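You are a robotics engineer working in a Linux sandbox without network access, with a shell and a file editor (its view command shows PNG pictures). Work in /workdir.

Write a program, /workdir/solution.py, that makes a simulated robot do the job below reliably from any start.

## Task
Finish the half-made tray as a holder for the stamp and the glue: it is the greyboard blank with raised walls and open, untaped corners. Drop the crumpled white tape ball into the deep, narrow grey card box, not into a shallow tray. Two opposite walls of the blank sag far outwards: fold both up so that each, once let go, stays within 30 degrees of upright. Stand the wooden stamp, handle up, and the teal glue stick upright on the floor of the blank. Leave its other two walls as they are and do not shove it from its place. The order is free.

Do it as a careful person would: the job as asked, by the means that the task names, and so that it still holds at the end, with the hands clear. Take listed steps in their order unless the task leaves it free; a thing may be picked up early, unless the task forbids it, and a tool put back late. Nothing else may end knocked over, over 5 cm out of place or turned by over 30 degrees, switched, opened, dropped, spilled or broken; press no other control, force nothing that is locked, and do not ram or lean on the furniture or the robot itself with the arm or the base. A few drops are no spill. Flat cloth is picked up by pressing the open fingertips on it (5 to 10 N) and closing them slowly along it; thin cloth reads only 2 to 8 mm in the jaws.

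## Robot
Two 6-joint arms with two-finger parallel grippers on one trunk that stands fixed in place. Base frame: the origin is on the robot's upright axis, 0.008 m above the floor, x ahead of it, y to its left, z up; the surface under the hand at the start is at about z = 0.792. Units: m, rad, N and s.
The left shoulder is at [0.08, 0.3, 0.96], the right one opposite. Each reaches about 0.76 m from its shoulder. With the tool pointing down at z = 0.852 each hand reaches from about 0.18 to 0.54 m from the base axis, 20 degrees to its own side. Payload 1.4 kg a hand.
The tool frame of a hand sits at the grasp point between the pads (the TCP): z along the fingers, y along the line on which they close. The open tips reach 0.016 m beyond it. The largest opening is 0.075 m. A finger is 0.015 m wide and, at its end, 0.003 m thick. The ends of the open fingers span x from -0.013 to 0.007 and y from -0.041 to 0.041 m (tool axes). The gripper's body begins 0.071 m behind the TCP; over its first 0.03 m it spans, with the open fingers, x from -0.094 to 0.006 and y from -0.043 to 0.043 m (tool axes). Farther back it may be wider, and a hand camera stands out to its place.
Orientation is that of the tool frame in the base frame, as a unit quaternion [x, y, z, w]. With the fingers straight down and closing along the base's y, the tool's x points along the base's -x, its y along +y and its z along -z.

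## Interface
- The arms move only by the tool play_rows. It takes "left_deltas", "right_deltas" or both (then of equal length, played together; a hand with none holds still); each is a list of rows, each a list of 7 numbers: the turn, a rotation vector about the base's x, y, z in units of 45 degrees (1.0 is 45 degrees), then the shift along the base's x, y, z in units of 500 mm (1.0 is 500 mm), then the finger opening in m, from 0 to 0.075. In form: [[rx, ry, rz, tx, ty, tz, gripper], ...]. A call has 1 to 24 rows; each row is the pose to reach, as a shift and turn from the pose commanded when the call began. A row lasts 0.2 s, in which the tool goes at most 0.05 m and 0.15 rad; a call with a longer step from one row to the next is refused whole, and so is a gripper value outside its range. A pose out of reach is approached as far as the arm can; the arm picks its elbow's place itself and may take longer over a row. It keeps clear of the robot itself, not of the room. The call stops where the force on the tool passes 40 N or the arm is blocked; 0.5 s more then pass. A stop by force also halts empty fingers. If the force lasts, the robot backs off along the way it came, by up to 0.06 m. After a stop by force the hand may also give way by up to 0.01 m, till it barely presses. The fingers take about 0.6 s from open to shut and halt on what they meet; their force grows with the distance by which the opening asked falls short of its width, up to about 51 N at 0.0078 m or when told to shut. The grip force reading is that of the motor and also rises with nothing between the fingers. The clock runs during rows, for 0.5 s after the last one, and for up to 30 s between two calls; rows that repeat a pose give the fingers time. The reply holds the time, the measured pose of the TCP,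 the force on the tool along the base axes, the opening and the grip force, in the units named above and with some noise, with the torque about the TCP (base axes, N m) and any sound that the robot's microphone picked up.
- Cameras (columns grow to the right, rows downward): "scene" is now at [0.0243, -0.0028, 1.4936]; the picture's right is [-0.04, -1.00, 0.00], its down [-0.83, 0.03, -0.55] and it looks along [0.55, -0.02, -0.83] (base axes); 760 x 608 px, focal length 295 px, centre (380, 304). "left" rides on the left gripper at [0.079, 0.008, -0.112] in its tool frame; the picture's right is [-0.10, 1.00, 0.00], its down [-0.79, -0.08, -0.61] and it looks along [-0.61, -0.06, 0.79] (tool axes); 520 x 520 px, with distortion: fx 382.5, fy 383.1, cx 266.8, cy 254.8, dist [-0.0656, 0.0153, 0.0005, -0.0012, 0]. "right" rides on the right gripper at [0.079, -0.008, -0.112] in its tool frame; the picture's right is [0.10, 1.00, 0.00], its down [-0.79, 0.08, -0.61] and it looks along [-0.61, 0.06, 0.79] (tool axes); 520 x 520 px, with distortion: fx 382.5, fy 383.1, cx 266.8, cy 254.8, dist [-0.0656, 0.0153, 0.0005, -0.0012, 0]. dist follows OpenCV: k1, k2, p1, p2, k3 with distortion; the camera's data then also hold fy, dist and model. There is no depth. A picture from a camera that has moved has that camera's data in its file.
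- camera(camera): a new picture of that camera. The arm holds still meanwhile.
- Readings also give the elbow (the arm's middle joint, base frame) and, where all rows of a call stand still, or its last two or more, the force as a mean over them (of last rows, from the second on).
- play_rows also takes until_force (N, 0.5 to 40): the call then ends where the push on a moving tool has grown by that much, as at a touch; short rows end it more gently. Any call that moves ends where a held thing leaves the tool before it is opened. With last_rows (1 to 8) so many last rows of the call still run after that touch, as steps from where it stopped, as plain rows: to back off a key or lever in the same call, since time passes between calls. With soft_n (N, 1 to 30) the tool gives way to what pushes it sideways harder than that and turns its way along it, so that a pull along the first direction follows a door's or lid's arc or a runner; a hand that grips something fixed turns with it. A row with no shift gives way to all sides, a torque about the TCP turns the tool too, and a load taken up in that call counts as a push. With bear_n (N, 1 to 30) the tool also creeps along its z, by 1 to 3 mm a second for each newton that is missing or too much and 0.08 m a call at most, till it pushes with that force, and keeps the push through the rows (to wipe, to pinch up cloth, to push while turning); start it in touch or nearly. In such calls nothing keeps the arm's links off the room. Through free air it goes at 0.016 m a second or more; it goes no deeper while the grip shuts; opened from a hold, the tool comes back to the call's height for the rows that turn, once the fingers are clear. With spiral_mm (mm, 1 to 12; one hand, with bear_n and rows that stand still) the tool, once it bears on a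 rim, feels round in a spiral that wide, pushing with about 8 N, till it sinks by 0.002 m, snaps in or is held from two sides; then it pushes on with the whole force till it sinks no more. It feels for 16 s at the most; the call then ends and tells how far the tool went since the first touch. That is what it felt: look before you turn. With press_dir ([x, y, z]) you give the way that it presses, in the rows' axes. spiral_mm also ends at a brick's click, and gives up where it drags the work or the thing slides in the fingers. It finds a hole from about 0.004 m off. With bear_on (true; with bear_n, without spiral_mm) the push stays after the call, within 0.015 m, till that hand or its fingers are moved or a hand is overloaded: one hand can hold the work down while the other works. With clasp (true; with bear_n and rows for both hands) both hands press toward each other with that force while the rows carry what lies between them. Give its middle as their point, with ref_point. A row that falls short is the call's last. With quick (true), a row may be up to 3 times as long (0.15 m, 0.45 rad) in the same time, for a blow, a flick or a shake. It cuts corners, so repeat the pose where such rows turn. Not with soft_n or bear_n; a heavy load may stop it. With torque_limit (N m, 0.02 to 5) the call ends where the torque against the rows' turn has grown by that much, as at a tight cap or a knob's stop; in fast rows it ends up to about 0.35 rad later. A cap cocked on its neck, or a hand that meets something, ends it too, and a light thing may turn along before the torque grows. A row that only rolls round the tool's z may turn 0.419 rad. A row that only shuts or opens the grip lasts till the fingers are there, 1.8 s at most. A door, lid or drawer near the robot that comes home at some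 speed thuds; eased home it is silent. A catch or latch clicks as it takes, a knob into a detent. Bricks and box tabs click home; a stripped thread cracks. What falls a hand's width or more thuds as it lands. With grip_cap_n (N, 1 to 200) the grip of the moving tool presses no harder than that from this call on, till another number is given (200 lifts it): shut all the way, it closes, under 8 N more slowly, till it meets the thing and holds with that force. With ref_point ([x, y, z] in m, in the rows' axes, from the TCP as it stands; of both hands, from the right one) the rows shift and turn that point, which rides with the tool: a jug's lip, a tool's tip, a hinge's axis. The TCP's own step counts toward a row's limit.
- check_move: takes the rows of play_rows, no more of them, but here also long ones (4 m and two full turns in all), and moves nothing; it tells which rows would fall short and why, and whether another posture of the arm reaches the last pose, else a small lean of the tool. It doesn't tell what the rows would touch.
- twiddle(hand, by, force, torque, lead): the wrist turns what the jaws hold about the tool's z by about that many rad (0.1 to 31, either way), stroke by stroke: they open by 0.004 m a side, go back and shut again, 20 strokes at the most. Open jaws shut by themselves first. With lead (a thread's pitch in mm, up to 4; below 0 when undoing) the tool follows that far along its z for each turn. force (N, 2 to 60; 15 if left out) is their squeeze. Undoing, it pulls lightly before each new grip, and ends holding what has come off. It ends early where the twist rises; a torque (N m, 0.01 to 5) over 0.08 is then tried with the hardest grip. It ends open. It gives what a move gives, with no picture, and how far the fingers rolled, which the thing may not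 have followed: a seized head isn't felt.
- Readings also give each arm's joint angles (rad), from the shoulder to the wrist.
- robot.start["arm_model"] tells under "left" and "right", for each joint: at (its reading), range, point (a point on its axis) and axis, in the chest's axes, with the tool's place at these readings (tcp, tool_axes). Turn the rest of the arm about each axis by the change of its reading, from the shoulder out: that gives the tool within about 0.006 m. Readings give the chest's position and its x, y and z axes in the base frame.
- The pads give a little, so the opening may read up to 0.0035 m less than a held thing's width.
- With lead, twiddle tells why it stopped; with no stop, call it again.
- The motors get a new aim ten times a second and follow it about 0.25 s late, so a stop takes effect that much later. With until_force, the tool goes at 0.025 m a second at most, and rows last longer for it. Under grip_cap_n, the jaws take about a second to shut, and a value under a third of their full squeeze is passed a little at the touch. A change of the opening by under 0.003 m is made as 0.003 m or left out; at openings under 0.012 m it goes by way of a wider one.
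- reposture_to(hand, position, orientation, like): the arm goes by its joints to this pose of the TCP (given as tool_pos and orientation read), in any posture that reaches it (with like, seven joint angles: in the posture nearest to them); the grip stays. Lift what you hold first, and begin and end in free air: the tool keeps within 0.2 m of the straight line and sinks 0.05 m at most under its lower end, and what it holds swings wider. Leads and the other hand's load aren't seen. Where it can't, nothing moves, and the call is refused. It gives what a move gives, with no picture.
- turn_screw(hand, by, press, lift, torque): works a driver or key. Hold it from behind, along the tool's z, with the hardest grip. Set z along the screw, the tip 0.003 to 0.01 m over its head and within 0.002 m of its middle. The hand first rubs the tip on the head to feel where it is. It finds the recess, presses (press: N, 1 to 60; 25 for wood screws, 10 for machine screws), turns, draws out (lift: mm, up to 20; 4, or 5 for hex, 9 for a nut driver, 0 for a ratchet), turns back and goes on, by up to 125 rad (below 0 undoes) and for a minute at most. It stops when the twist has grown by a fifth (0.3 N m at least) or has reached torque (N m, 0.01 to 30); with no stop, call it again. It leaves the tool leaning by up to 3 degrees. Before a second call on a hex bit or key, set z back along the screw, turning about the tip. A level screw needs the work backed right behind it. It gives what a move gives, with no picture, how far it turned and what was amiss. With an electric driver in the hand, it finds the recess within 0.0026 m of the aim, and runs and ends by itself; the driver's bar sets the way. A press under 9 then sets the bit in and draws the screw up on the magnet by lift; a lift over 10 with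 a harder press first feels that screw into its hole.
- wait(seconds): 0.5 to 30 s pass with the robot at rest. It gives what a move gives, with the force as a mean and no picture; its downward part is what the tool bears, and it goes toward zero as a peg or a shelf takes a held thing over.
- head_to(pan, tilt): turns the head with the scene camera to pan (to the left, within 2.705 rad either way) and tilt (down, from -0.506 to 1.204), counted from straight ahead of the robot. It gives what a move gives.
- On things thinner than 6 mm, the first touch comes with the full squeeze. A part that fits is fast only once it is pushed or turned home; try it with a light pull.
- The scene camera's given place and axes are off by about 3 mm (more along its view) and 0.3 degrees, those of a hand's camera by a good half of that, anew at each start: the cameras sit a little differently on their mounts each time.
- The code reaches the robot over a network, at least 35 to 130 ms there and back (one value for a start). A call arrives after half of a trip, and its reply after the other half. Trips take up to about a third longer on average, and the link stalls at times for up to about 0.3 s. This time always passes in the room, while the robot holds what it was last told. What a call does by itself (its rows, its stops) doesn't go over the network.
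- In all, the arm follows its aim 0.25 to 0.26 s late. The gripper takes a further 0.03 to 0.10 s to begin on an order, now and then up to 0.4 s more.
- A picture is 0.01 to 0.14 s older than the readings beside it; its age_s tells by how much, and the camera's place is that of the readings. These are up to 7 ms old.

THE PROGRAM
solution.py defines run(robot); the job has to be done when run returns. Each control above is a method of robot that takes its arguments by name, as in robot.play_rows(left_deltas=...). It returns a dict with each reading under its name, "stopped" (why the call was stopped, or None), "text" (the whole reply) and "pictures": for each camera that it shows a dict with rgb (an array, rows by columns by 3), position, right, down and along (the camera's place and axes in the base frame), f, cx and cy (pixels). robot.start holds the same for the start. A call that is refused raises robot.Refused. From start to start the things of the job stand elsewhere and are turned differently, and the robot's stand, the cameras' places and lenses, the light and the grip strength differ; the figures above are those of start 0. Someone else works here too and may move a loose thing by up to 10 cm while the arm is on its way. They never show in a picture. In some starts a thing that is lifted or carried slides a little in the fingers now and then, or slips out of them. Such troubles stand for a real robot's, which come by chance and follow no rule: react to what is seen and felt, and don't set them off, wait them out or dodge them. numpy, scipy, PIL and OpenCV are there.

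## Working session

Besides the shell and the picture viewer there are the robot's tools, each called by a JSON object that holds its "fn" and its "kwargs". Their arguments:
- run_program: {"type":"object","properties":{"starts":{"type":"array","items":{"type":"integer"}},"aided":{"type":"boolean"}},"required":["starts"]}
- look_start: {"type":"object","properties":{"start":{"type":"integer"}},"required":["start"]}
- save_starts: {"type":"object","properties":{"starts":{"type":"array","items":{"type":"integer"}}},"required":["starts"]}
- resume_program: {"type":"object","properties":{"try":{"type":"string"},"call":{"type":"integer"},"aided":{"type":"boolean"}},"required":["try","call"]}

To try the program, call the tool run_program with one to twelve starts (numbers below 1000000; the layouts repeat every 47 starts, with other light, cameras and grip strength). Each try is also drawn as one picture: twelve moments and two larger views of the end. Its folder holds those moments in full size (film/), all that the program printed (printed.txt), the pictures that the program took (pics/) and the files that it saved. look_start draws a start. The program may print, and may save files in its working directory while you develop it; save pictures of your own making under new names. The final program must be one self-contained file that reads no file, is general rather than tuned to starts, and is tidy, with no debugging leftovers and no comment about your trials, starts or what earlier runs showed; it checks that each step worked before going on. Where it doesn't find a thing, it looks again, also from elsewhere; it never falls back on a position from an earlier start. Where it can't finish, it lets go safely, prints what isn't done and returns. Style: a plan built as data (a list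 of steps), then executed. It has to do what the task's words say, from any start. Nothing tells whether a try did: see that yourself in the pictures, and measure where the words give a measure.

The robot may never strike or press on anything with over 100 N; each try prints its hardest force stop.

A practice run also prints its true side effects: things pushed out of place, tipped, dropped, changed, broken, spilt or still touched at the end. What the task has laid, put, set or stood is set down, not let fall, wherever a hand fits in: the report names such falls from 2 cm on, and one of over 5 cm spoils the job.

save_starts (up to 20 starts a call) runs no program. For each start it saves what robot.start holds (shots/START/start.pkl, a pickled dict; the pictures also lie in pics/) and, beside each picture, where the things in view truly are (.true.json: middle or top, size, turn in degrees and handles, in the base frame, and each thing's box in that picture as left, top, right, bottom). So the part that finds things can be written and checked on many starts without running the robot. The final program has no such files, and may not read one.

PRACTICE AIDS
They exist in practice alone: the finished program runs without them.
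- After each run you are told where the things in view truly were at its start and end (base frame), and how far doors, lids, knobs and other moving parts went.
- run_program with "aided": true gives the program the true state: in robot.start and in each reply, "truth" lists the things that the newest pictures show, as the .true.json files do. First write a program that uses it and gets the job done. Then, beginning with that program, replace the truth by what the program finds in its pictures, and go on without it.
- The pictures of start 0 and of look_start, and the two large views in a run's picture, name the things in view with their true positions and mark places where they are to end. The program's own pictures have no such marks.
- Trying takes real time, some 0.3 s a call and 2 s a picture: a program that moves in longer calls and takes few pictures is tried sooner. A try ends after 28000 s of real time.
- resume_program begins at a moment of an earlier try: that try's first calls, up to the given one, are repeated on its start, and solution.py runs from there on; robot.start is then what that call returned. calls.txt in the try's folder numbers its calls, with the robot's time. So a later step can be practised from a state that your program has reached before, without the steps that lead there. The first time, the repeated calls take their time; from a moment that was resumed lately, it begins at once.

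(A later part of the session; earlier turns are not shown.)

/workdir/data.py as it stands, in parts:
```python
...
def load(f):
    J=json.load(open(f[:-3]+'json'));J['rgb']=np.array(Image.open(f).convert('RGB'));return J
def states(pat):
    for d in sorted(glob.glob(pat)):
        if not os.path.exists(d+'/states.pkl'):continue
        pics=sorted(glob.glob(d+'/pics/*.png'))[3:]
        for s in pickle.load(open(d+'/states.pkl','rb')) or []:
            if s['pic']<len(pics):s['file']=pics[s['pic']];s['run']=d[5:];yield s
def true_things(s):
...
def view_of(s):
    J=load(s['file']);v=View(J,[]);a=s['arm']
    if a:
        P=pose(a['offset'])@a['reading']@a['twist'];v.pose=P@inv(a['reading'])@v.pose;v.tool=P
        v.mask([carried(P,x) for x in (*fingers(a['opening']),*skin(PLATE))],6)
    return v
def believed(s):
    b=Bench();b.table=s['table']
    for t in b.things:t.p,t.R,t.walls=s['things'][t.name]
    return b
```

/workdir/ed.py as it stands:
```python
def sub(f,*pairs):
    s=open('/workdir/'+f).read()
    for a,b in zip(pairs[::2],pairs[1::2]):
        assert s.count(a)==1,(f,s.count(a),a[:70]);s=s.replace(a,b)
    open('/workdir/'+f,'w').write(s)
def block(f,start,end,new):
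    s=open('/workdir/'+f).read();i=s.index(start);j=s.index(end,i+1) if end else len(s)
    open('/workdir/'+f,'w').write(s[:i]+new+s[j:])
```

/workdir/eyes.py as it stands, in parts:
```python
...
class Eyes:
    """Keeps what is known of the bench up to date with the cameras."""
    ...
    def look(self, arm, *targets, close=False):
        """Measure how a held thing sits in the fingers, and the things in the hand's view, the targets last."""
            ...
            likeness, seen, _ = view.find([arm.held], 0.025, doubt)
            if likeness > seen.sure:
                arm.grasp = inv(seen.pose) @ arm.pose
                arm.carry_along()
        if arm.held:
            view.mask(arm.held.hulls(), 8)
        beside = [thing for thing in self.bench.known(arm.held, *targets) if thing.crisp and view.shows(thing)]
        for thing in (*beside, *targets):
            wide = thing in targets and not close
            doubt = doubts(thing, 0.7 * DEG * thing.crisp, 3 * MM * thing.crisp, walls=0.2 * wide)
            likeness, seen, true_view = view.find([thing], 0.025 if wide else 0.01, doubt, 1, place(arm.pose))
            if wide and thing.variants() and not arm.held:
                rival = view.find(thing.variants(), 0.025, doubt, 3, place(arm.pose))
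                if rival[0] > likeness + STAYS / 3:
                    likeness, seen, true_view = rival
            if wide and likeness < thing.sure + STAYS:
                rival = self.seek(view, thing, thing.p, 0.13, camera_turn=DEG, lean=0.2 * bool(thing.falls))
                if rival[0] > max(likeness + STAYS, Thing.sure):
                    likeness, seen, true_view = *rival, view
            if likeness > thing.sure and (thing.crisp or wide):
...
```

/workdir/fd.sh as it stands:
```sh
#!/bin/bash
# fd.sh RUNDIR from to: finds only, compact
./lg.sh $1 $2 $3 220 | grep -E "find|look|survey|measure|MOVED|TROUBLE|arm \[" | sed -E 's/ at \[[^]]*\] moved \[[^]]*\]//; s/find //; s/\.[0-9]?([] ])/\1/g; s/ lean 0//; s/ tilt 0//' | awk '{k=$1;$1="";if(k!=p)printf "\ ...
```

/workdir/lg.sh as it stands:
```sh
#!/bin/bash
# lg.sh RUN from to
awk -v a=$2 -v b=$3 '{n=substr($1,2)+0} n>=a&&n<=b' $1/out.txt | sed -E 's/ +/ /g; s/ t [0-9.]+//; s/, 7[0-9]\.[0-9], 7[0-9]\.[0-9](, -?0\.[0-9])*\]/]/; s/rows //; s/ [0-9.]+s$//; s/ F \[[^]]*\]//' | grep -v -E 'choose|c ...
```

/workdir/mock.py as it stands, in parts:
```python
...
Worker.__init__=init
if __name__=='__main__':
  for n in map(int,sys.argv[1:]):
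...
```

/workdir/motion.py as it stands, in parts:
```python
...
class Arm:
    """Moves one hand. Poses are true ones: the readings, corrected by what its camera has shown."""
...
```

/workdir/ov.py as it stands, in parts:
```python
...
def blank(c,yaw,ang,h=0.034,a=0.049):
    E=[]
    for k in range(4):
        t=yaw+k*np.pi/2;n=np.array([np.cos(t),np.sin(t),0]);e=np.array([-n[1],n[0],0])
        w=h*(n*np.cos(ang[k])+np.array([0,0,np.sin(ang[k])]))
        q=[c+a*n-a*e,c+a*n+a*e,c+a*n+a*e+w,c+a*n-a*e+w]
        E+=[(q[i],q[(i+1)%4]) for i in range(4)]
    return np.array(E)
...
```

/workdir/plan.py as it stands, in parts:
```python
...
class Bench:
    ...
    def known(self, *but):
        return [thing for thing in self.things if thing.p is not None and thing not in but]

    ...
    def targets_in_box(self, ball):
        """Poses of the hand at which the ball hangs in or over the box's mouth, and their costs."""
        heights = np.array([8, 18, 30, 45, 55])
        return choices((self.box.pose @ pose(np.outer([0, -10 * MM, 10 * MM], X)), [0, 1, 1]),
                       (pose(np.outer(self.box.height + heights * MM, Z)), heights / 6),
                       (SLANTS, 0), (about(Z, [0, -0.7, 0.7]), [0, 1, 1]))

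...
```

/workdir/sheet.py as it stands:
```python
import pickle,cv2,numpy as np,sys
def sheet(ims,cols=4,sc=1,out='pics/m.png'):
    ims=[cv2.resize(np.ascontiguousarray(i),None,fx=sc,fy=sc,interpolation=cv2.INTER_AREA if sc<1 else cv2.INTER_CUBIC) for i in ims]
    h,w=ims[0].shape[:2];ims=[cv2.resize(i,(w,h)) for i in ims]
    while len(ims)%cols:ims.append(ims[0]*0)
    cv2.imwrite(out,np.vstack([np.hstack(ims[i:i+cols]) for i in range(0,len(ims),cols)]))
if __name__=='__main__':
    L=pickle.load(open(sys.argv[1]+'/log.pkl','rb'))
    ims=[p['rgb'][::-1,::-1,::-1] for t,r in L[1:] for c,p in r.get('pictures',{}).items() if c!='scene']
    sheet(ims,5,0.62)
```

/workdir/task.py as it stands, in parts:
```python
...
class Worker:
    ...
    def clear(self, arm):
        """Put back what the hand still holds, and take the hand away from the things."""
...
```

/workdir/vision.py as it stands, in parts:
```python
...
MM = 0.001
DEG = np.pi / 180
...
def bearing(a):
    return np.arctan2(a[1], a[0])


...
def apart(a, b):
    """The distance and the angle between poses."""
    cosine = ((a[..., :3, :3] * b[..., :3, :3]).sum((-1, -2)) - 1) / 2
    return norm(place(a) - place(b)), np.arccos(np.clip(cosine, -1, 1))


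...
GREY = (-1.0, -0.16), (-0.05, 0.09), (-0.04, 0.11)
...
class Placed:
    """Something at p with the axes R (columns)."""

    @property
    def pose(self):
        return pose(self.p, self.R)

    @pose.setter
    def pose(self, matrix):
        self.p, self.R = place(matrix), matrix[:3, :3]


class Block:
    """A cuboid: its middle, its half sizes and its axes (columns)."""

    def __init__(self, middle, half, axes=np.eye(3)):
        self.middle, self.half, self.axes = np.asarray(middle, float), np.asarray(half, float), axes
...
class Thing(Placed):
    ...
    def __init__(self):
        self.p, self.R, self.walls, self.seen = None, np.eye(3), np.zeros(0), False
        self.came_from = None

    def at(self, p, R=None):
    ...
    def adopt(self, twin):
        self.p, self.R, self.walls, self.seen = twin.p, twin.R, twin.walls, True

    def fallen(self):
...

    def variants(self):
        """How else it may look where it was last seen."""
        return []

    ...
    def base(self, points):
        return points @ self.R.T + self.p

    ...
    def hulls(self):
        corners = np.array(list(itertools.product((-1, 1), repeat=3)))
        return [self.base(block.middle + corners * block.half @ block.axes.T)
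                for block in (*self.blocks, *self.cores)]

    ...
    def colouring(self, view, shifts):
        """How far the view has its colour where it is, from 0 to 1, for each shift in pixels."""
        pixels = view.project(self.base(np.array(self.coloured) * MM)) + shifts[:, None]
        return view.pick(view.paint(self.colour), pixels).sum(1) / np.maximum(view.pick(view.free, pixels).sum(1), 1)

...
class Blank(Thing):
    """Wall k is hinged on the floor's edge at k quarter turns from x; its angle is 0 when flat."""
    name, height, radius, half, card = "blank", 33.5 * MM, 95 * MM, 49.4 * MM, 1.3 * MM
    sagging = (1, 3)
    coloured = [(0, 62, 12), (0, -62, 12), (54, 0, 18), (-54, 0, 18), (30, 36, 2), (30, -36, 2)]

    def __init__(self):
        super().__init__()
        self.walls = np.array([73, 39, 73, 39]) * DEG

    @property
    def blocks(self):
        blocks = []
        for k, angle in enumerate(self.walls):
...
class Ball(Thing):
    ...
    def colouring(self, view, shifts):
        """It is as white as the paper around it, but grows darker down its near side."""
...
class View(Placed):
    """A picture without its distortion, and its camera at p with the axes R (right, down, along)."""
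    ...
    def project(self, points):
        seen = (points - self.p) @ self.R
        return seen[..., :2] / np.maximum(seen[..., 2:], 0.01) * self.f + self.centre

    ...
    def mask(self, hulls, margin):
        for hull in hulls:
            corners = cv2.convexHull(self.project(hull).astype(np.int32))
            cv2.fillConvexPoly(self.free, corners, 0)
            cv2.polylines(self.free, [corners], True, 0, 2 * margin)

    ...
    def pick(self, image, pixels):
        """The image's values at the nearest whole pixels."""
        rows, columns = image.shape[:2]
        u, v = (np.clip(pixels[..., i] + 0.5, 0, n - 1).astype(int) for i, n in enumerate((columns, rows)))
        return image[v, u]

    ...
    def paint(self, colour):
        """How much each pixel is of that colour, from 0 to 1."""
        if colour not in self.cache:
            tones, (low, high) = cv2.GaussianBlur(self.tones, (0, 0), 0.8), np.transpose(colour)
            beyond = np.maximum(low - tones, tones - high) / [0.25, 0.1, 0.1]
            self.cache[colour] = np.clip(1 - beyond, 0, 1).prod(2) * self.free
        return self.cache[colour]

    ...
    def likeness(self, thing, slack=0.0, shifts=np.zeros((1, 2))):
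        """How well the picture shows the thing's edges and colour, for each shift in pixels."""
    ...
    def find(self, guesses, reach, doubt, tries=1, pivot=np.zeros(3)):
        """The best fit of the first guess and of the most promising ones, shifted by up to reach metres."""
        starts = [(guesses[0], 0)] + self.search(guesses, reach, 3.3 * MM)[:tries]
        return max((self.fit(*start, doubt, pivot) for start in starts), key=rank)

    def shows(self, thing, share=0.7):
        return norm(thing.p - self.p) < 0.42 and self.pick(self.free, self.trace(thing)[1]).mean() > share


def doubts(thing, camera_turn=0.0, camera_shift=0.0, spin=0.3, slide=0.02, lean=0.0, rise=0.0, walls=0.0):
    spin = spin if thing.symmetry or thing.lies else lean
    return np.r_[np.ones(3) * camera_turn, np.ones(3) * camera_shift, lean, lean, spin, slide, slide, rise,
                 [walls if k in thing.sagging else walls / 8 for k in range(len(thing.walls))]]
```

```bash
cd /workdir && ./fd.sh runs/021_start46 99 105; ./fd.sh runs/021_start16 79 85; ./fd.sh runs/021_start9 118 159; python3 show.py runs/021_start46 102 104 && cp pics/m.png pics/m1.png; python3 show.py runs/021_start16 82 84; cat show.py
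```

```text
[101] look right blank;
[102] stamp x1 0.73 lean 13 err [ 7 6 -4] tilt 15; glue x1 0.57 err [ 2 2 -0]; blank x1 0.79 [72 73 72 75] err [ 4 4 -1]; arm [ 0 -0 1] [-0 -0 1] table 799.9;
[103] look right blank;
[104] stamp x1 0.69 lean 1 err [ 8 5 -1] tilt 2; glue x1 0.62 err [ 5 -1 -0]; blank x1 0.11 [72 73 72 75] err [ 6 3 -1]; TROUBLE the blank is not where it was;

[81] look right blank;
[82] stamp x1 0.65 lean 17 err [ 2 1 -7 ] tilt 20; glue x1 0.56 err [ 1 7 -6]; blank x1 0.71 [72 72 73 73] err [ 0 2 -7]; arm [-0 1 -5] [ 1 -1 -2] table 802.8;
[83] look right blank;
[84] stamp x1 0.65 err [ 2 -1 -5 ] tilt 4; box x1 0.62 err [-0 -2 -7]; glue x1 0.67 err [-1 -9 -6]; blank x1 0.11 [72 72 73 73] err [ 1 -1 -7]; TROUBLE the blank is not where it was;
[85] look right;

[120] look right blank;
[121] glue x1 0.65 lean 12 err [ 1 -2 -6 ] tilt 11; stamp x1 0.52 err [ 1 -0 -2]; blank x1 0.45 [72 74 73 74] err [ 4 0 -2]; blank x814 0.53 [71 74 73 74] err [ 4 3 -2]; arm [ 0 -5 -6] [0 2 3] table 807.5;
[122] look right blank;
[123] glue x1 0.66 err [ 1 -1 0] tilt 1; box x1 0.68 err [ 4 1 -2]; blank x1 0.31 [72 74 73 74] err [ 5 2 -2]; arm [ 0 -5 -7] [1 2 3] table 807.5;
[125] look right;
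[126] glue x1 0.28 lean 1 err [ 1 -0 -1] tilt 1; box x1 0.66 err [ 4 0 -2]; arm [ 0 -5 -9] [0 2 3] table 807.5;
[129] look right blank glue;
[130] stamp x1 0.63 err [ 5 0 -2]; blank x1 0.51 [72 74 72 75] err [ 4 0 -2]; blank x8 0.65 [72 57 73 79] err [ 4 -3 -2]; glue x1 0.77 err [ 2 -1 -2]; arm [ 0 -5 -7] [0 2 3] table 807.5;
[131] survey;
[132] blank x1 0.46 [72 57 73 79] err [ 2 0 -2]; blank x770 0.56 [72 57 73 79] err [-19 4 -2]; box x1 0.58 err [ 1 2 -2]; stamp x1 0.64 err [ 3 1 -2]; glue x1 0.41 err [ 3 1 -2]; glue x840 0.41 err [ 5 1 -4 ]; ball x1 0.59 err [ 2 1 -3];
[133] look right glue;
[134] box x1 0.58 err [ 3 4 -2]; glue x1 0.75 err [ 0 0 -2]; arm [ 0 -5 -9] [1 1 3] table 807.5;
[135] look right glue;
[136] box x1 0.62 err [ 5 1 -2]; glue x1 0.65 err [ 2 -1 -2]; arm [ 0 -5 -9 ] [0 2 4] table 807.5;
[142] look right blank;
[143] glue x1 0.58 lean 10 err [ 0 1 -5] tilt 10; stamp x1 0.81 err [ 3 3 -2]; blank x1 0.48 [72 35 74 70] err [ 0 4 -2]; blank x814 0.51 [72 57 73 79] err [17 7 -2]; arm [-0 -5 -7] [0 1 4] table 807.5;
[145] look right blank;
[146] glue x1 0.74 lean 2 err [-2 2 -5] tilt 2; stamp x1 0.63 err [-4 4 -2]; blank x1 0.37 [72 35 74 70] err [ 3 1 -2]; arm [-0 -5 -4] [1 2 3] table 807.5;
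[148] look right;
[149] glue x1 0.51 lean 3 err [-1 1 -1] tilt 4; blank x1 0.36 [72 35 74 70] err [ 4 -1 -2]; stamp x1 0.44 err [-0 -0 -1]; arm [-0 -5 -3] [1 2 3] table 807.5;
[152] look right blank glue;
[153] stamp x1 0.76 err [ 0 -0 -2]; blank x1 0.58 [72 38 74 71] err [ 2 -0 -2]; blank x8 0.61 [72 38 74 47] err [ 2 -0 -2]; glue x1 0.59 err [-0 -1 -2]; arm [-0 -5 -2] [2 1 2] table 807.5;
[154] survey;
[155] blank x1 0.56 [72 38 74 71] err [ 3 1 -2]; box x1 0.58 err [ 1 2 -2]; stamp x1 0.64 err [ 3 1 -2]; glue x1 0.55 err [ 2 1 -2]; ball x1 0.64 err [ 2 1 -3];
[156] look right blank;
[157] stamp x1 0.56 err [ 8 6 -2]; glue x1 0.48 err [ 4 3 -2]; blank x1 0.53 [72 28 74 72] err [ 5 3 -2]; blank x8 0.68 [72 71 75 72] err [ 4 3 -2]; arm [-0 -5 -6] [0 2 3] table 807.5;
[158] survey;
[159] blank x1 0.66 [72 71 75 72] err [ 2 1 -2]; box x1 0.57 err [ 1 2 -2]; stamp x1 0.64 err [ 3 1 -2]; glue x1 0.54 err [ 2 1 -2]; ball x1 0.65 err [ 2 1 -3];
import json,sys,pickle,cv2,numpy as np,glob
from sheet import sheet
d=sys.argv[1];F=pickle.load(open(d+'/finds.pkl','rb'));sel=[int(a) for a in sys.argv[2:]]
ims=[]
for j,f in enumerate(sorted(glob.glob(d+'/pics/*.png'))[3:]):
    n=f.split('/')[-1][:-4];k=([x[0][1] for x in F if x[0][0]==j]+[0])[0];n=f'[{k}] '+n
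    if (sel and k not in sel) or (not sel and ('scene' in n)):continue
    im=cv2.imread(f);J=json.load(open(f[:-3]+'json'));im=cv2.undistort(im,np.array([[J['f'],0,J['cx']],[0,J['fy'],J['cy']],[0,0,1]]),np.array(J['dist'],float)) if 'dist' in J else im;scene='scene' in n;z=1;txt=[n];o=np.zeros(2)
    if scene:
        c=[x[3].mean(0) for x in F if 'scene' in x[0] and x[1]=='blank'][0];z=2;o=np.maximum(c-[150,130],0).astype(int)
        im=cv2.resize(im[o[1]:o[1]+260,o[0]:o[0]+260],(520,520),interpolation=cv2.INTER_CUBIC);o=o-.25
    for p,name,like,px,free in F:
        if p[0]!=j:continue
        txt.append(f'{name} {like:.2f}')
        for u,fr in zip((px-o)*z,free):
            if abs(u).max()<2000:cv2.circle(im,tuple((u*16).astype(int)),10 if scene else 18,(0,0,255) if fr else (255,0,0),-1,cv2.LINE_AA,4)
    if not scene:im=im[::-1,::-1].copy()
    for i,t in enumerate(txt):cv2.putText(im,t,(4,20+20*i),0,.65,(0,255,255),2)
    ims.append(im)
sheet(ims,min(len(ims),4 if len(ims)<=8 else 5),0.8 if len(ims)<=4 else 0.62)
```

View /workdir/pics/m1.png

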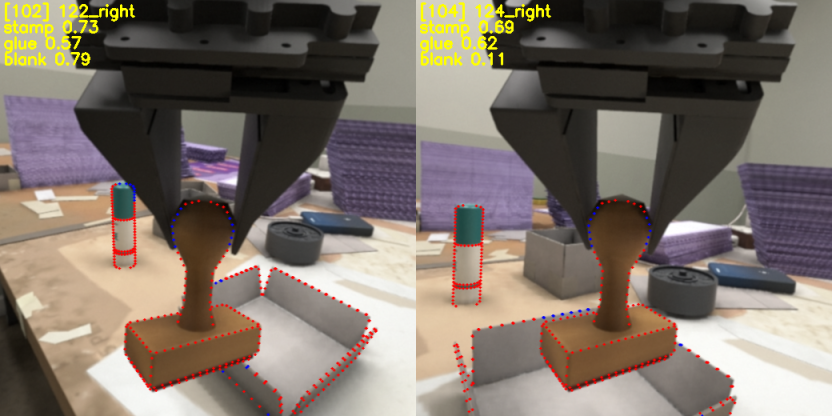

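```bash
cd /workdir && python3 show.py runs/021_start9 121 130 132 153; cat data.py | head -60; cat t_sv.py; cat t_b3.py
```

```text
from eyes import *
import glob,json,pickle,sys,os
from PIL import Image
np.set_printoptions(precision=2,suppress=True,linewidth=200)
def load(f):
    J=json.load(open(f[:-3]+'json'));J['rgb']=np.array(Image.open(f).convert('RGB'));return J
def states(pat):
    for d in sorted(glob.glob(pat)):
        if not os.path.exists(d+'/states.pkl'):continue
        pics=sorted(glob.glob(d+'/pics/*.png'))[3:]
        for s in pickle.load(open(d+'/states.pkl','rb')) or []:
            if s['pic']<len(pics):s['file']=pics[s['pic']];s['run']=d[5:];yield s
def true_things(s):
    out={}
    for t in Bench().things:
        T=s['truth'].get(t.name)
        if T is None:continue
        z=s['truth']['blank']['centre'][2]-.001
        t.p=np.r_[T['centre'][:2],z];t.R=turn(Z*(T['yaw']+90*(t.name=='blank'))*DEG);t.up=T['centre'][2]-z;t.tilt=T['tilt']
        if t.name=='blank':t.walls=s['things']['blank'][2]
        out[t.name]=t
    return out
def view_of(s):
    J=load(s['file']);v=View(J,[]);a=s['arm']
    if a:
        P=pose(a['offset'])@a['reading']@a['twist'];v.pose=P@inv(a['reading'])@v.pose;v.tool=P
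        v.mask([carried(P,x) for x in (*fingers(a['opening']),*skin(PLATE))],6)
    return v
def believed(s):
    b=Bench();b.table=s['table']
    for t in b.things:t.p,t.R,t.walls=s['things'][t.name]
    return b
# first survey on saved start pictures / on first run pictures
from data import *
import time
N={'blank':'greyboard blank','box':'deep card box','stamp':'lot stamp','glue':'glue stick','ball':'crumpled tape ball'}
class R:
    def __init__(s,J):s.start={'pictures':{'scene':J}}
    def camera(s,camera):return s.start
sc={}
_f=View.find
def f(self,g,*a,**k):
    r=_f(self,g,*a,**k);sc[r[1].name]=max(sc.get(r[1].name,0),r[0]);return r
View.find=f
allsc=[]
def go(name,J,T):
    sc.clear();b=Bench();e=Eyes(R(J),b);t0=time.time();e.survey();o='';row=[]
    for t in b.things:
        tr=T.get(t.name);err=norm(t.p[:2]-tr['centre'][:2])/MM if tr and t.seen else None
        ok=tr and t.seen and err<22 and t.lean<.2;row.append(sc[t.name] if ok else np.nan)
        if not ok or sc[t.name]<.47:o+=f' {t.name} {sc[t.name]:.2f} '+('hidden ' if not tr else '')+('unseen' if not t.seen else f'at {t.p[:2]} lean {t.lean:.1f}'+(f' err {err:.0f}' if tr else ''))+';'
    allsc.append(row+[time.time()-t0])
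    if o:print(name,o,flush=True)
for a in sys.argv[1:]:
    if a.isdigit():
        T={t['name']:t for t in json.load(open(f'shots/{a}/pics/000_scene.true.json'))['things']};go(a,load(f'shots/{a}/pics/000_scene.png'),{k:T.get(v) for k,v in N.items()})
    else:
        done=set()
        for s in states(a):
            if s['run'] not in done and not s['arm']:done.add(s['run']);go(s['run'],load(s['file']),s['truth'])
print(len(allsc));print(np.nanpercentile(allsc,[0,10,50,100],axis=0))
from data import *
from sheet import sheet
import time
seen=set();out={};bad=[];E=Eyes.__new__(Eyes);E.bench=Bench();hand=int(sys.argv[1])
for s in states(sys.argv[2]):
    T=true_things(s);b=T['ball']
    if b.up>.03 or bool(s['arm'])!=hand:continue
    inb=norm(b.p-T['box'].p)>.05;key=(s['run'],bool(s['arm']),inb,s['call'] if s['arm'] and inb else 0)
    if key in seen or (s['arm'] and (not inb or s.get('targets',['ball'] if s['what']=='look' and not s['arm']['held'] else 0)!=['ball'])):continue
    v=view_of(s);v.others=list(T.values());E.bench.table=b.p[2]
    if s['arm'] and not v.shows(b):continue
    seen.add(key)
    l,bb,w=v.find([T['blank' if inb else 'box']],.02,doubts(T['blank' if inb else 'box'],.02,.01,spin=.01,slide=0),1,v.p)
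    l,b,_=w.find([b],.025,doubts(b),3);c=b.colouring(w,np.zeros((1,2)))[0]
    w.mask(b.hulls(),4);w.cache={};t0=time.time()
    f,fb=E.seek(w,b,b.p,.2 if hand else .5);fc=fb.colouring(w,np.zeros((1,2)))[0]
    for ll,x,cc,tag in((l,b,c,'T'),(f,fb,fc,'F')):
        r=min(int(w.scale(x.middle)*.05),300);im=cv2.resize(cv2.getRectSubPix(v.rgb,(2*r,2*r),tuple(np.clip(w.project(x.middle),0,519+240*(1-hand))))[...,::-1],(110,110));cv2.putText(im,f'{tag}{ll:.2f} {cc:.1f}',(2,14),0,.5,(0,0,255),1);bad.append((tag,ll,im))
    out.setdefault(key[1:3],[]).append([l,c,f,fc,time.time()-t0])
for k,v in out.items():print(k,len(v));print(np.percentile(v,[0,10,50,90,100],axis=0).T)
sheet([x[2] for x in sorted([x for x in bad if x[0]=='T'],key=lambda x:x[1])[:4]+sorted([x for x in bad if x[0]=='F'],key=lambda x:-x[1])[:8]],12,out=f'pics/b{hand}.png')
```

View /workdir/pics/m.png

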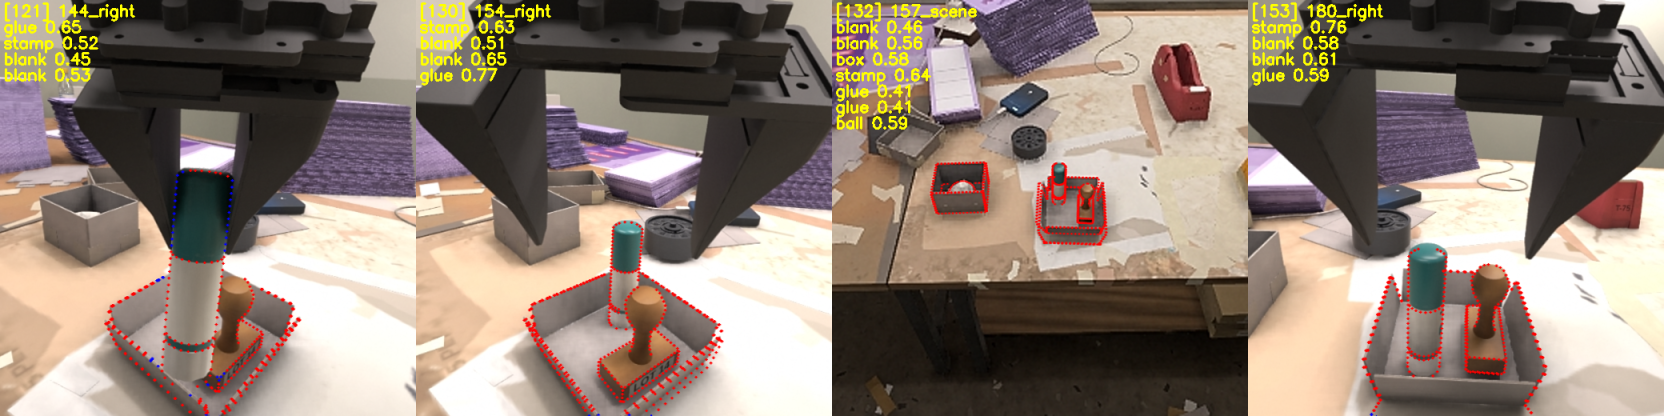

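```bash
cd /workdir && cat t_fp.py; cat > t_col.py <<'EOF'
from data import *
old=Blank.coloured
def dense(self):
    return np.vstack([block.middle + np.array([(x,y,0) for x in (-.4,.4) for y in (-.7,0,.7)]) * block.half @ block.axes.T for block in self.blocks])/MM
res={};per={}
for s in states(sys.argv[1]):
    if s['call']<3:continue
    T=true_things(s);b=T['blank'];v=view_of(s);B=believed(s);v.others=B.known()
    if s['arm'] and s['arm']['held']:v.mask(getattr(B,s['arm']['held']).hulls(),8)
    if s['arm'] and not v.shows(b,.4):continue
    Blank.coloured=old
    l,bb,w=v.find([b],.02,doubts(b,.02,.01,spin=.01,slide=0,walls=.2),1,v.p)
    z=np.zeros((1,2));c0=bb.colouring(w,z)[0]
    Blank.coloured=property(dense);c1=bb.colouring(w,z)[0];l1=w.likeness(bb)[0]
    px=w.project(bb.base(bb.coloured*MM));pp=w.pick(w.paint(GREY),px);fr=w.pick(w.free,px);li=w.pick(w.tones[...,0],px)
    k=('head' if not s['arm'] else 'held' if s['arm']['held'] else 'hand')
    res.setdefault(k,[]).append([c0,c1,l,l1]);per.setdefault(k,[]).append(np.where(fr>0,[pp,li],np.nan))
for k in res:
    print(k,len(res[k]));print(np.percentile(res[k],[0,2,10,50,90],axis=0).T);P=np.array(per[k]);print(np.nanmean(P[:,0],0).reshape(5,6).mean(1));print(np.nanpercentile(P[:,1].reshape(-1,5,6),[5,50,95],axis=(0,2)))
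EOF
OMP_NUM_THREADS=1 python3 t_col.py 'runs/021_*'
```

```text
from data import *
from sheet import sheet
import time
N={'blank':'greyboard blank','box':'deep card box','stamp':'lot stamp','glue':'glue stick','ball':'crumpled tape ball'}
name=sys.argv[1];rows=[];ims=[]
class R:
    def __init__(s,J):s.start={'pictures':{'scene':J}}
for a in sys.argv[2:]:
    T={t['name']:t for t in json.load(open(f'shots/{a}/pics/000_scene.true.json'))['things']}
    if N[name] not in T:continue
    b=Bench();e=Eyes(R(load(f'shots/{a}/pics/000_scene.png')),b);v=e.head;t=T[N[name]]
    th=getattr(b,name).at(np.r_[t['centre'][:2],.8],turn(Z*(t['yaw']+90*(name=='blank'))*DEG))
    l,th,_=v.find([th],.025,doubts(th));v.mask(th.hulls(),2);v.cache={};t0=time.time()
    f,fb=e.seek(v,th,e.work,.5);rows.append([l,f,l-f,time.time()-t0])
    for ll,x,tag in((l,th,'T'),(f,fb,'F')):
        im=cv2.resize(cv2.getRectSubPix(v.rgb,(70,70),tuple(v.project(x.middle)))[...,::-1],(140,140));
        for u in (v.trace(x)[1]-v.project(x.middle))*2+70:cv2.circle(im,tuple(u.astype(int)),0,(0,255,0))
        cv2.putText(im,f'{tag}{ll:.2f} {a} r{norm(x.p[:2]):.2f}',(2,14),0,.42,(0,0,255),1);ims.append((tag,ll,im))
print(name);print(np.percentile(rows,[0,10,50,90,100],axis=0).T)
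sheet([x[2] for x in sorted([x for x in ims if x[0]=='T'],key=lambda x:x[1])[:4]+sorted([x for x in ims if x[0]=='F'],key=lambda x:-x[1])[:7]],11,out=f'pics/{name}.png')
head 79
[[0.6  0.64 0.78 0.96 1.  ]
 [0.74 0.79 0.86 0.96 0.99]
 [0.5  0.52 0.6  0.67 0.7 ]
 [0.51 0.61 0.63 0.68 0.71]]
[0.91 1.   0.93 0.99 0.83]
[[-0.83 -0.95 -1.18 -0.95 -1.58]
 [-0.59 -0.35 -0.96 -0.56 -0.22]
 [-0.42 -0.16 -0.83 -0.15 -0.08]]
hand 168
[[0.45 0.62 0.79 1.   1.  ]
 [0.59 0.7  0.8  0.97 1.  ]
 [0.26 0.46 0.55 0.69 0.77]
 [0.26 0.48 0.56 0.69 0.77]]
[0.93 0.97 0.89 0.96 0.9 ]
[[-0.97 -0.92 -1.13 -1.01 -1.19]
 [-0.65 -0.33 -0.94 -0.55 -0.3 ]
 [-0.44 -0.19 -0.76 -0.2  -0.13]]
held 64
[[0.   0.42 0.73 1.   1.  ]
 [0.64 0.65 0.76 0.95 0.99]
 [0.11 0.24 0.38 0.62 0.78]
 [0.23 0.26 0.41 0.62 0.78]]
[0.94 0.96 0.87 0.9  0.83]
[[-1.1  -1.01 -1.13 -1.13 -1.39]
 [-0.69 -0.67 -0.92 -0.76 -0.32]
 [-0.48 -0.25 -0.43 -0.27 -0.11]]
```

```bash
cd /workdir && python3 - <<'EOF'
from data import *
for s in states('runs/021_start9'):
    p,R,w=s['things']['blank']
    if p is not None and s['call']>85:print(s['call'],s['what'],round(bearing(R[:,0])/DEG),(w/DEG).round(),end=' | ')
EOF
python3 - <<'EOF'
from ed import *
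sub('vision.py','''    coloured = [(0, 62, 12), (0, -62, 12), (54, 0, 18), (-54, 0, 18), (30, 36, 2), (30, -36, 2)]
''','',
'''    def variants(self):
        variants = []
''','''    @property
    def coloured(self):
        spots = np.array(list(itertools.product((-0.4, 0.4), (-0.7, 0, 0.7), [0])))
        return np.vstack([block.middle + spots * block.half @ block.axes.T for block in self.blocks]) / MM

    def resting(self, spot):
        """With all walls up it looks the same from four sides; it is then taken to have turned but little."""
        return [twin for twin in super().resting(spot)
                if self.walls.min() < 50 * DEG or twin.R[:, 0] @ self.R[:, 0] > np.cos(35 * DEG)]

    def variants(self):
        variants = []
''')
EOF
git -C /workdir status >/dev/null 2>&1 || true; OMP_NUM_THREADS=1 python3 t_fp.py blank $(seq 0 3 46) 14 37
```

```text
88 look -4 [72. 38. 73. 75.] | 90 survey -4 [72. 75. 73. 74.] | 92 look -5 [72. 75. 73. 74.] | 94 look -5 [72. 75. 73. 74.] | 101 look -5 [72. 75. 73. 74.] | 103 look -5 [71. 76. 72. 75.] | 106 look -5 [71. 76. 72. 75.] | 110 look -5 [71. 76. 72. 75.] | 112 survey -5 [72. 75. 73. 74.] | 114 look -5 [72. 75. 73. 74.] | 116 look -5 [72. 75. 73. 74.] | 121 look -5 [72. 75. 73. 74.] | 123 look -5 [72. 75. 73. 75.] | 126 look -5 [72. 75. 73. 75.] | 130 look -5 [72. 75. 73. 75.] | 132 survey -5 [72. 57. 73. 80.] | 134 look 85 [72. 57. 73. 80.] | 136 look 85 [72. 57. 73. 80.] | 143 look 85 [72. 57. 73. 80.] | 146 look 85 [72. 36. 74. 70.] | 149 look 85 [72. 36. 74. 70.] | 153 look 85 [72. 36. 74. 70.] | 155 survey 85 [73. 38. 74. 72.] | 157 look 85 [73. 38. 74. 72.] | 159 survey 85 [73. 72. 75. 72.] | blank
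[[ 0.18  0.57  0.62  0.65  0.67]
 [ 0.28  0.29  0.33  0.38  0.41]
 [-0.1   0.19  0.29  0.32  0.37]
 [ 4.88  5.49  7.11  9.16 10.4 ]]
```

```bash
cd /workdir && python3 - <<'EOF'
from ed import *
sub('vision.py','''        """With all walls up it looks the same from four sides; it is then taken to have turned but little."""
        return [twin for twin in super().resting(spot)
                if self.walls.min() < 50 * DEG or twin.R[:, 0] @ self.R[:, 0] > np.cos(35 * DEG)]
''','''        """Once it has been met, it keeps its axes: with all walls up, nothing else tells them apart."""
        return [twin for twin in super().resting(spot) if not self.met or twin.R[:, 0] @ self.R[:, 0] > 0.75]
''',
'''        self.p, self.R, self.walls, self.seen = None, np.eye(3), np.zeros(0), False
        self.came_from = None
''','''        self.p, self.R, self.walls, self.came_from = None, np.eye(3), np.zeros(0), None
        self.seen = self.met = False        # at the last look, and at any
''',
'''        self.p, self.R, self.walls, self.seen = twin.p, twin.R, twin.walls, True
''','''        self.p, self.R, self.walls = twin.p, twin.R, twin.walls
        self.seen = self.met = True
''')
EOF
cat > t_lk.py <<'EOF'
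# replay looks
from data import *
import types
class R:
    def __init__(s,J):s.J=J
    def camera(s,camera):return {'pictures':{camera:s.J}}
def replay(s):
    B=believed(s)
    for t in B.things:t.met=True
    E=Eyes.__new__(Eyes);E.bench=B;E.robot=R(load(s['file']));a=s['arm']
    arm=Arm.__new__(Arm);arm.__dict__.update(a);arm.held=a['held'] and getattr(B,a['held'])
    err=None
    try:E.look(arm,*[getattr(B,n) for n in s['targets']],**s['kw'])
    except Trouble as e:err=e
    return B,arm,err
if __name__=='__main__':
  _f=View.find;L=[]
  def f(self,g,*a,**k):
    r=_f(self,g,*a,**k)
    if r[1].name=='blank':L.append((len(g),round(r[0],2),(r[1].walls[1::2]/DEG).round()))
    return r
  View.find=f;n=0
  for s in states(sys.argv[1]):
    if s['what']!='look' or 'blank' not in s.get('targets',[]):continue
    L.clear();B,arm,err=replay(s);w=B.blank.walls[1::2]/DEG;n+=1
    if err or (np.minimum(abs(w-39),abs(w-75.5))>6).any() or (w<s['things']['blank'][2][1::2]/DEG-10).any():print(s['run'],s['call'],err,s['things']['blank'][2][1::2]/DEG,L,flush=True)
  print(n)
EOF
(OMP_NUM_THREADS=1 python3 t_lk.py 'runs/021_*' > m1.txt 2>&1 & OMP_NUM_THREADS=1 python3 t_lk.py 'runs/019_*' > m2.txt 2>&1; wait); cat m1.txt m2.txt | sed 's/np.float64//g; s/array//g'
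```

```text
021_start13 78 None [75.35 76.06] [(1, (0.66), ([86., 75.]))]
021_start13 80 None [86.49 75.35] [(1, (0.44), ([86., 75.]))]
021_start13 89 None [86.49 75.35] [(1, (0.67), ([75., 76.])), (8, (0.68), ([71., 75.]))]
021_start16 31 None [38.49 37.11] [(1, (0.67), ([36., 33.])), (8, (0.68), ([36., 33.]))]
021_start16 33 None [36.26 32.75] [(1, (0.63), ([36., 33.]))]
021_start9 143 the blank is not where it was [57.01 79.52] [(1, (0.23), ([48., 81.])), (177, (0.39), ([57., 80.]))]
154
019_start14 80 None [74.63 78.21] [(1, (0.58), ([65., 77.]))]
90
```

```bash
cd /workdir && python3 - <<'EOF'
from ed import *
sub('eyes.py','''            wide = thing in targets and not close
            doubt = doubts(thing, 0.7 * DEG * thing.crisp, 3 * MM * thing.crisp, walls=0.2 * wide)
''','''            wide = thing in targets and not close
            thorough = wide and not arm.held
            doubt = doubts(thing, 0.7 * DEG * thing.crisp, 3 * MM * thing.crisp, walls=0.2 * thorough)
''','''            if wide and thing.variants() and not arm.held:''','''            if thorough and thing.variants():''')
EOF
./lg.sh runs/021_start23 13 24 210; python3 show.py runs/021_start23 15 17 20 24
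```

```text
[13] right 2 [ 621.4 -137.9 825.7] open 0.0422 8.8 true [ 622. -138. 824.] y-95 t0 
[14] right 4 [ 621.4 -138.7 872.9] open 0.0408 9.3 true [ 622. -138. 869.] y-95 t0 
[15] right 12 [555.4 -31. 995. ] open 0.0408 9.6 true [557. -30. 993.] y-105 t5 
[15] look right box
[16] find box x1 0.70 at [674.1 52.1 829.6] moved [-0.9 2.3 0. ] lean 0 err [ 0.1 1.1 -0.4] tilt 0
[16] arm [ 1.4 -1.2 0.2] [0.8 0.2 0.3] table 799.6
[16] set_down right box
[17] right 12 [672.6 53. 918.9] open 0.0408 9.2 true [674. 53. 915.] y-104 t19 
[17] look right box
[18] find box x1 0.61 at [673.6 48.3 829.6] moved [-0.5 -3.8 0. ] lean 0 err [-0.4 -2.7 -0.4] tilt 0
[18] arm [ 1.4 -1.1 -2.9] [ 1.1 -0. -0.2] table 799.6
[19] right 4 [669.7 49.1 871.9] open 0.0408 9.1 true [670. 52. 867.] y-103 t18 
[20] right 3 [670.7 48.5 866.6] open 0.0408 9.2 true [671. 51. 863.] y-103 t18 
[20] look right
[21] find box x1 0.67 at [675.6 48.2 829.6] moved [ 2.1 -0.1 0. ] lean 0 err [ 1.6 -2.8 -0.4] tilt 0
[21] arm [ 1.4 -1.1 -2.7] [ 1. -0.2 -0. ] table 799.6
[22] MOVED crumpled tape ball [ 13. 2. -39.] yaw -2.0 tilt 0
[22] right 2 [671.1 48.5 865. ] open 0.0636 0.1 true [684. 53. 824.] y-105 t0 
[23] MOVED crumpled tape ball [-10. -6. 0.] yaw -1.0 tilt 0
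[23] MOVED deep card box [-11. -6. 0.] yaw 1.0 tilt 0
[23] right 4 [616.2 39.5 885.8] open 0.0636 0.1 true [674. 47. 824.] y-106 t0 
[24] right 6 [532.3 23.3 987.8] open 0.0731 0.0 true [674. 47. 824.] y-106 t0 
[24] look right boxTraceback (most recent call last):
  File "/workdir/show.py", line 20, in <module>
    sheet(ims,min(len(ims),4 if len(ims)<=8 else 5),0.8 if len(ims)<=4 else 0.62)
    ~~~~~^^^^^^^^^^^^^^^^^^^^^^^^^^^^^^^^^^^^^^^^^^^^^^^^^^^^^^^^^^^^^^^^^^^^^^^^
  File "/workdir/sheet.py", line 4, in sheet
    h,w=ims[0].shape[:2];ims=[cv2.resize(i,(w,h)) for i in ims]
        ~~~^^^
IndexError: list index out of range
```

View /workdir/pics/m.png

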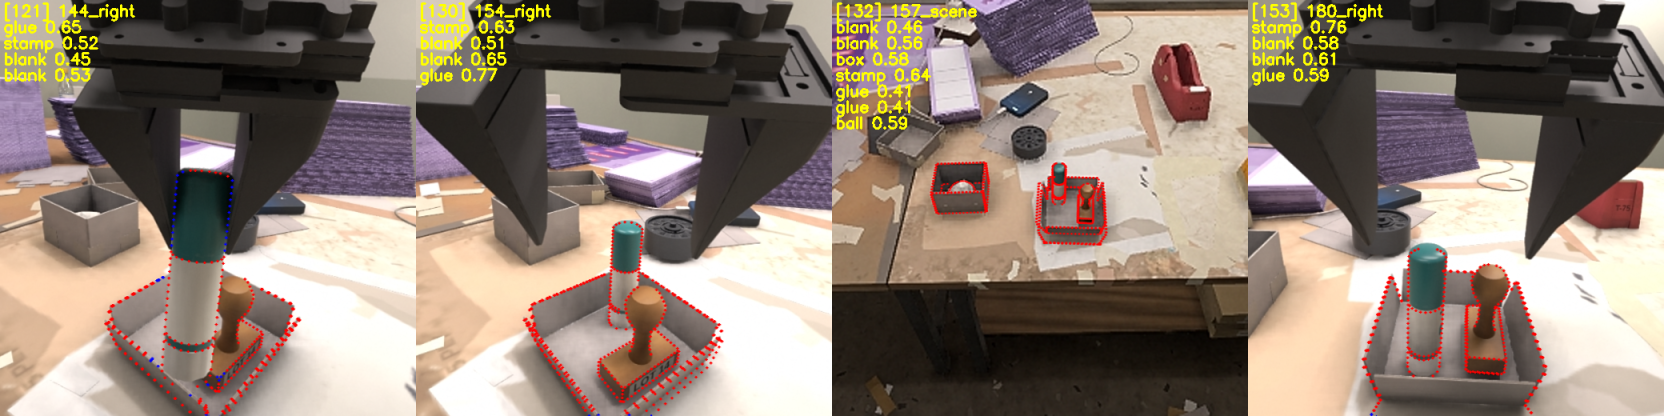

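```bash
cd /workdir && python3 - <<'EOF'
from ed import *
sub('plan.py','heights = np.array([8, 18, 30, 45, 55])','heights = np.array([18, 25, 34, 45, 55])')
EOF
./mk.sh vision.py motion.py plan.py eyes.py task.py dbg.py
```

```text
1477 solution.py
```

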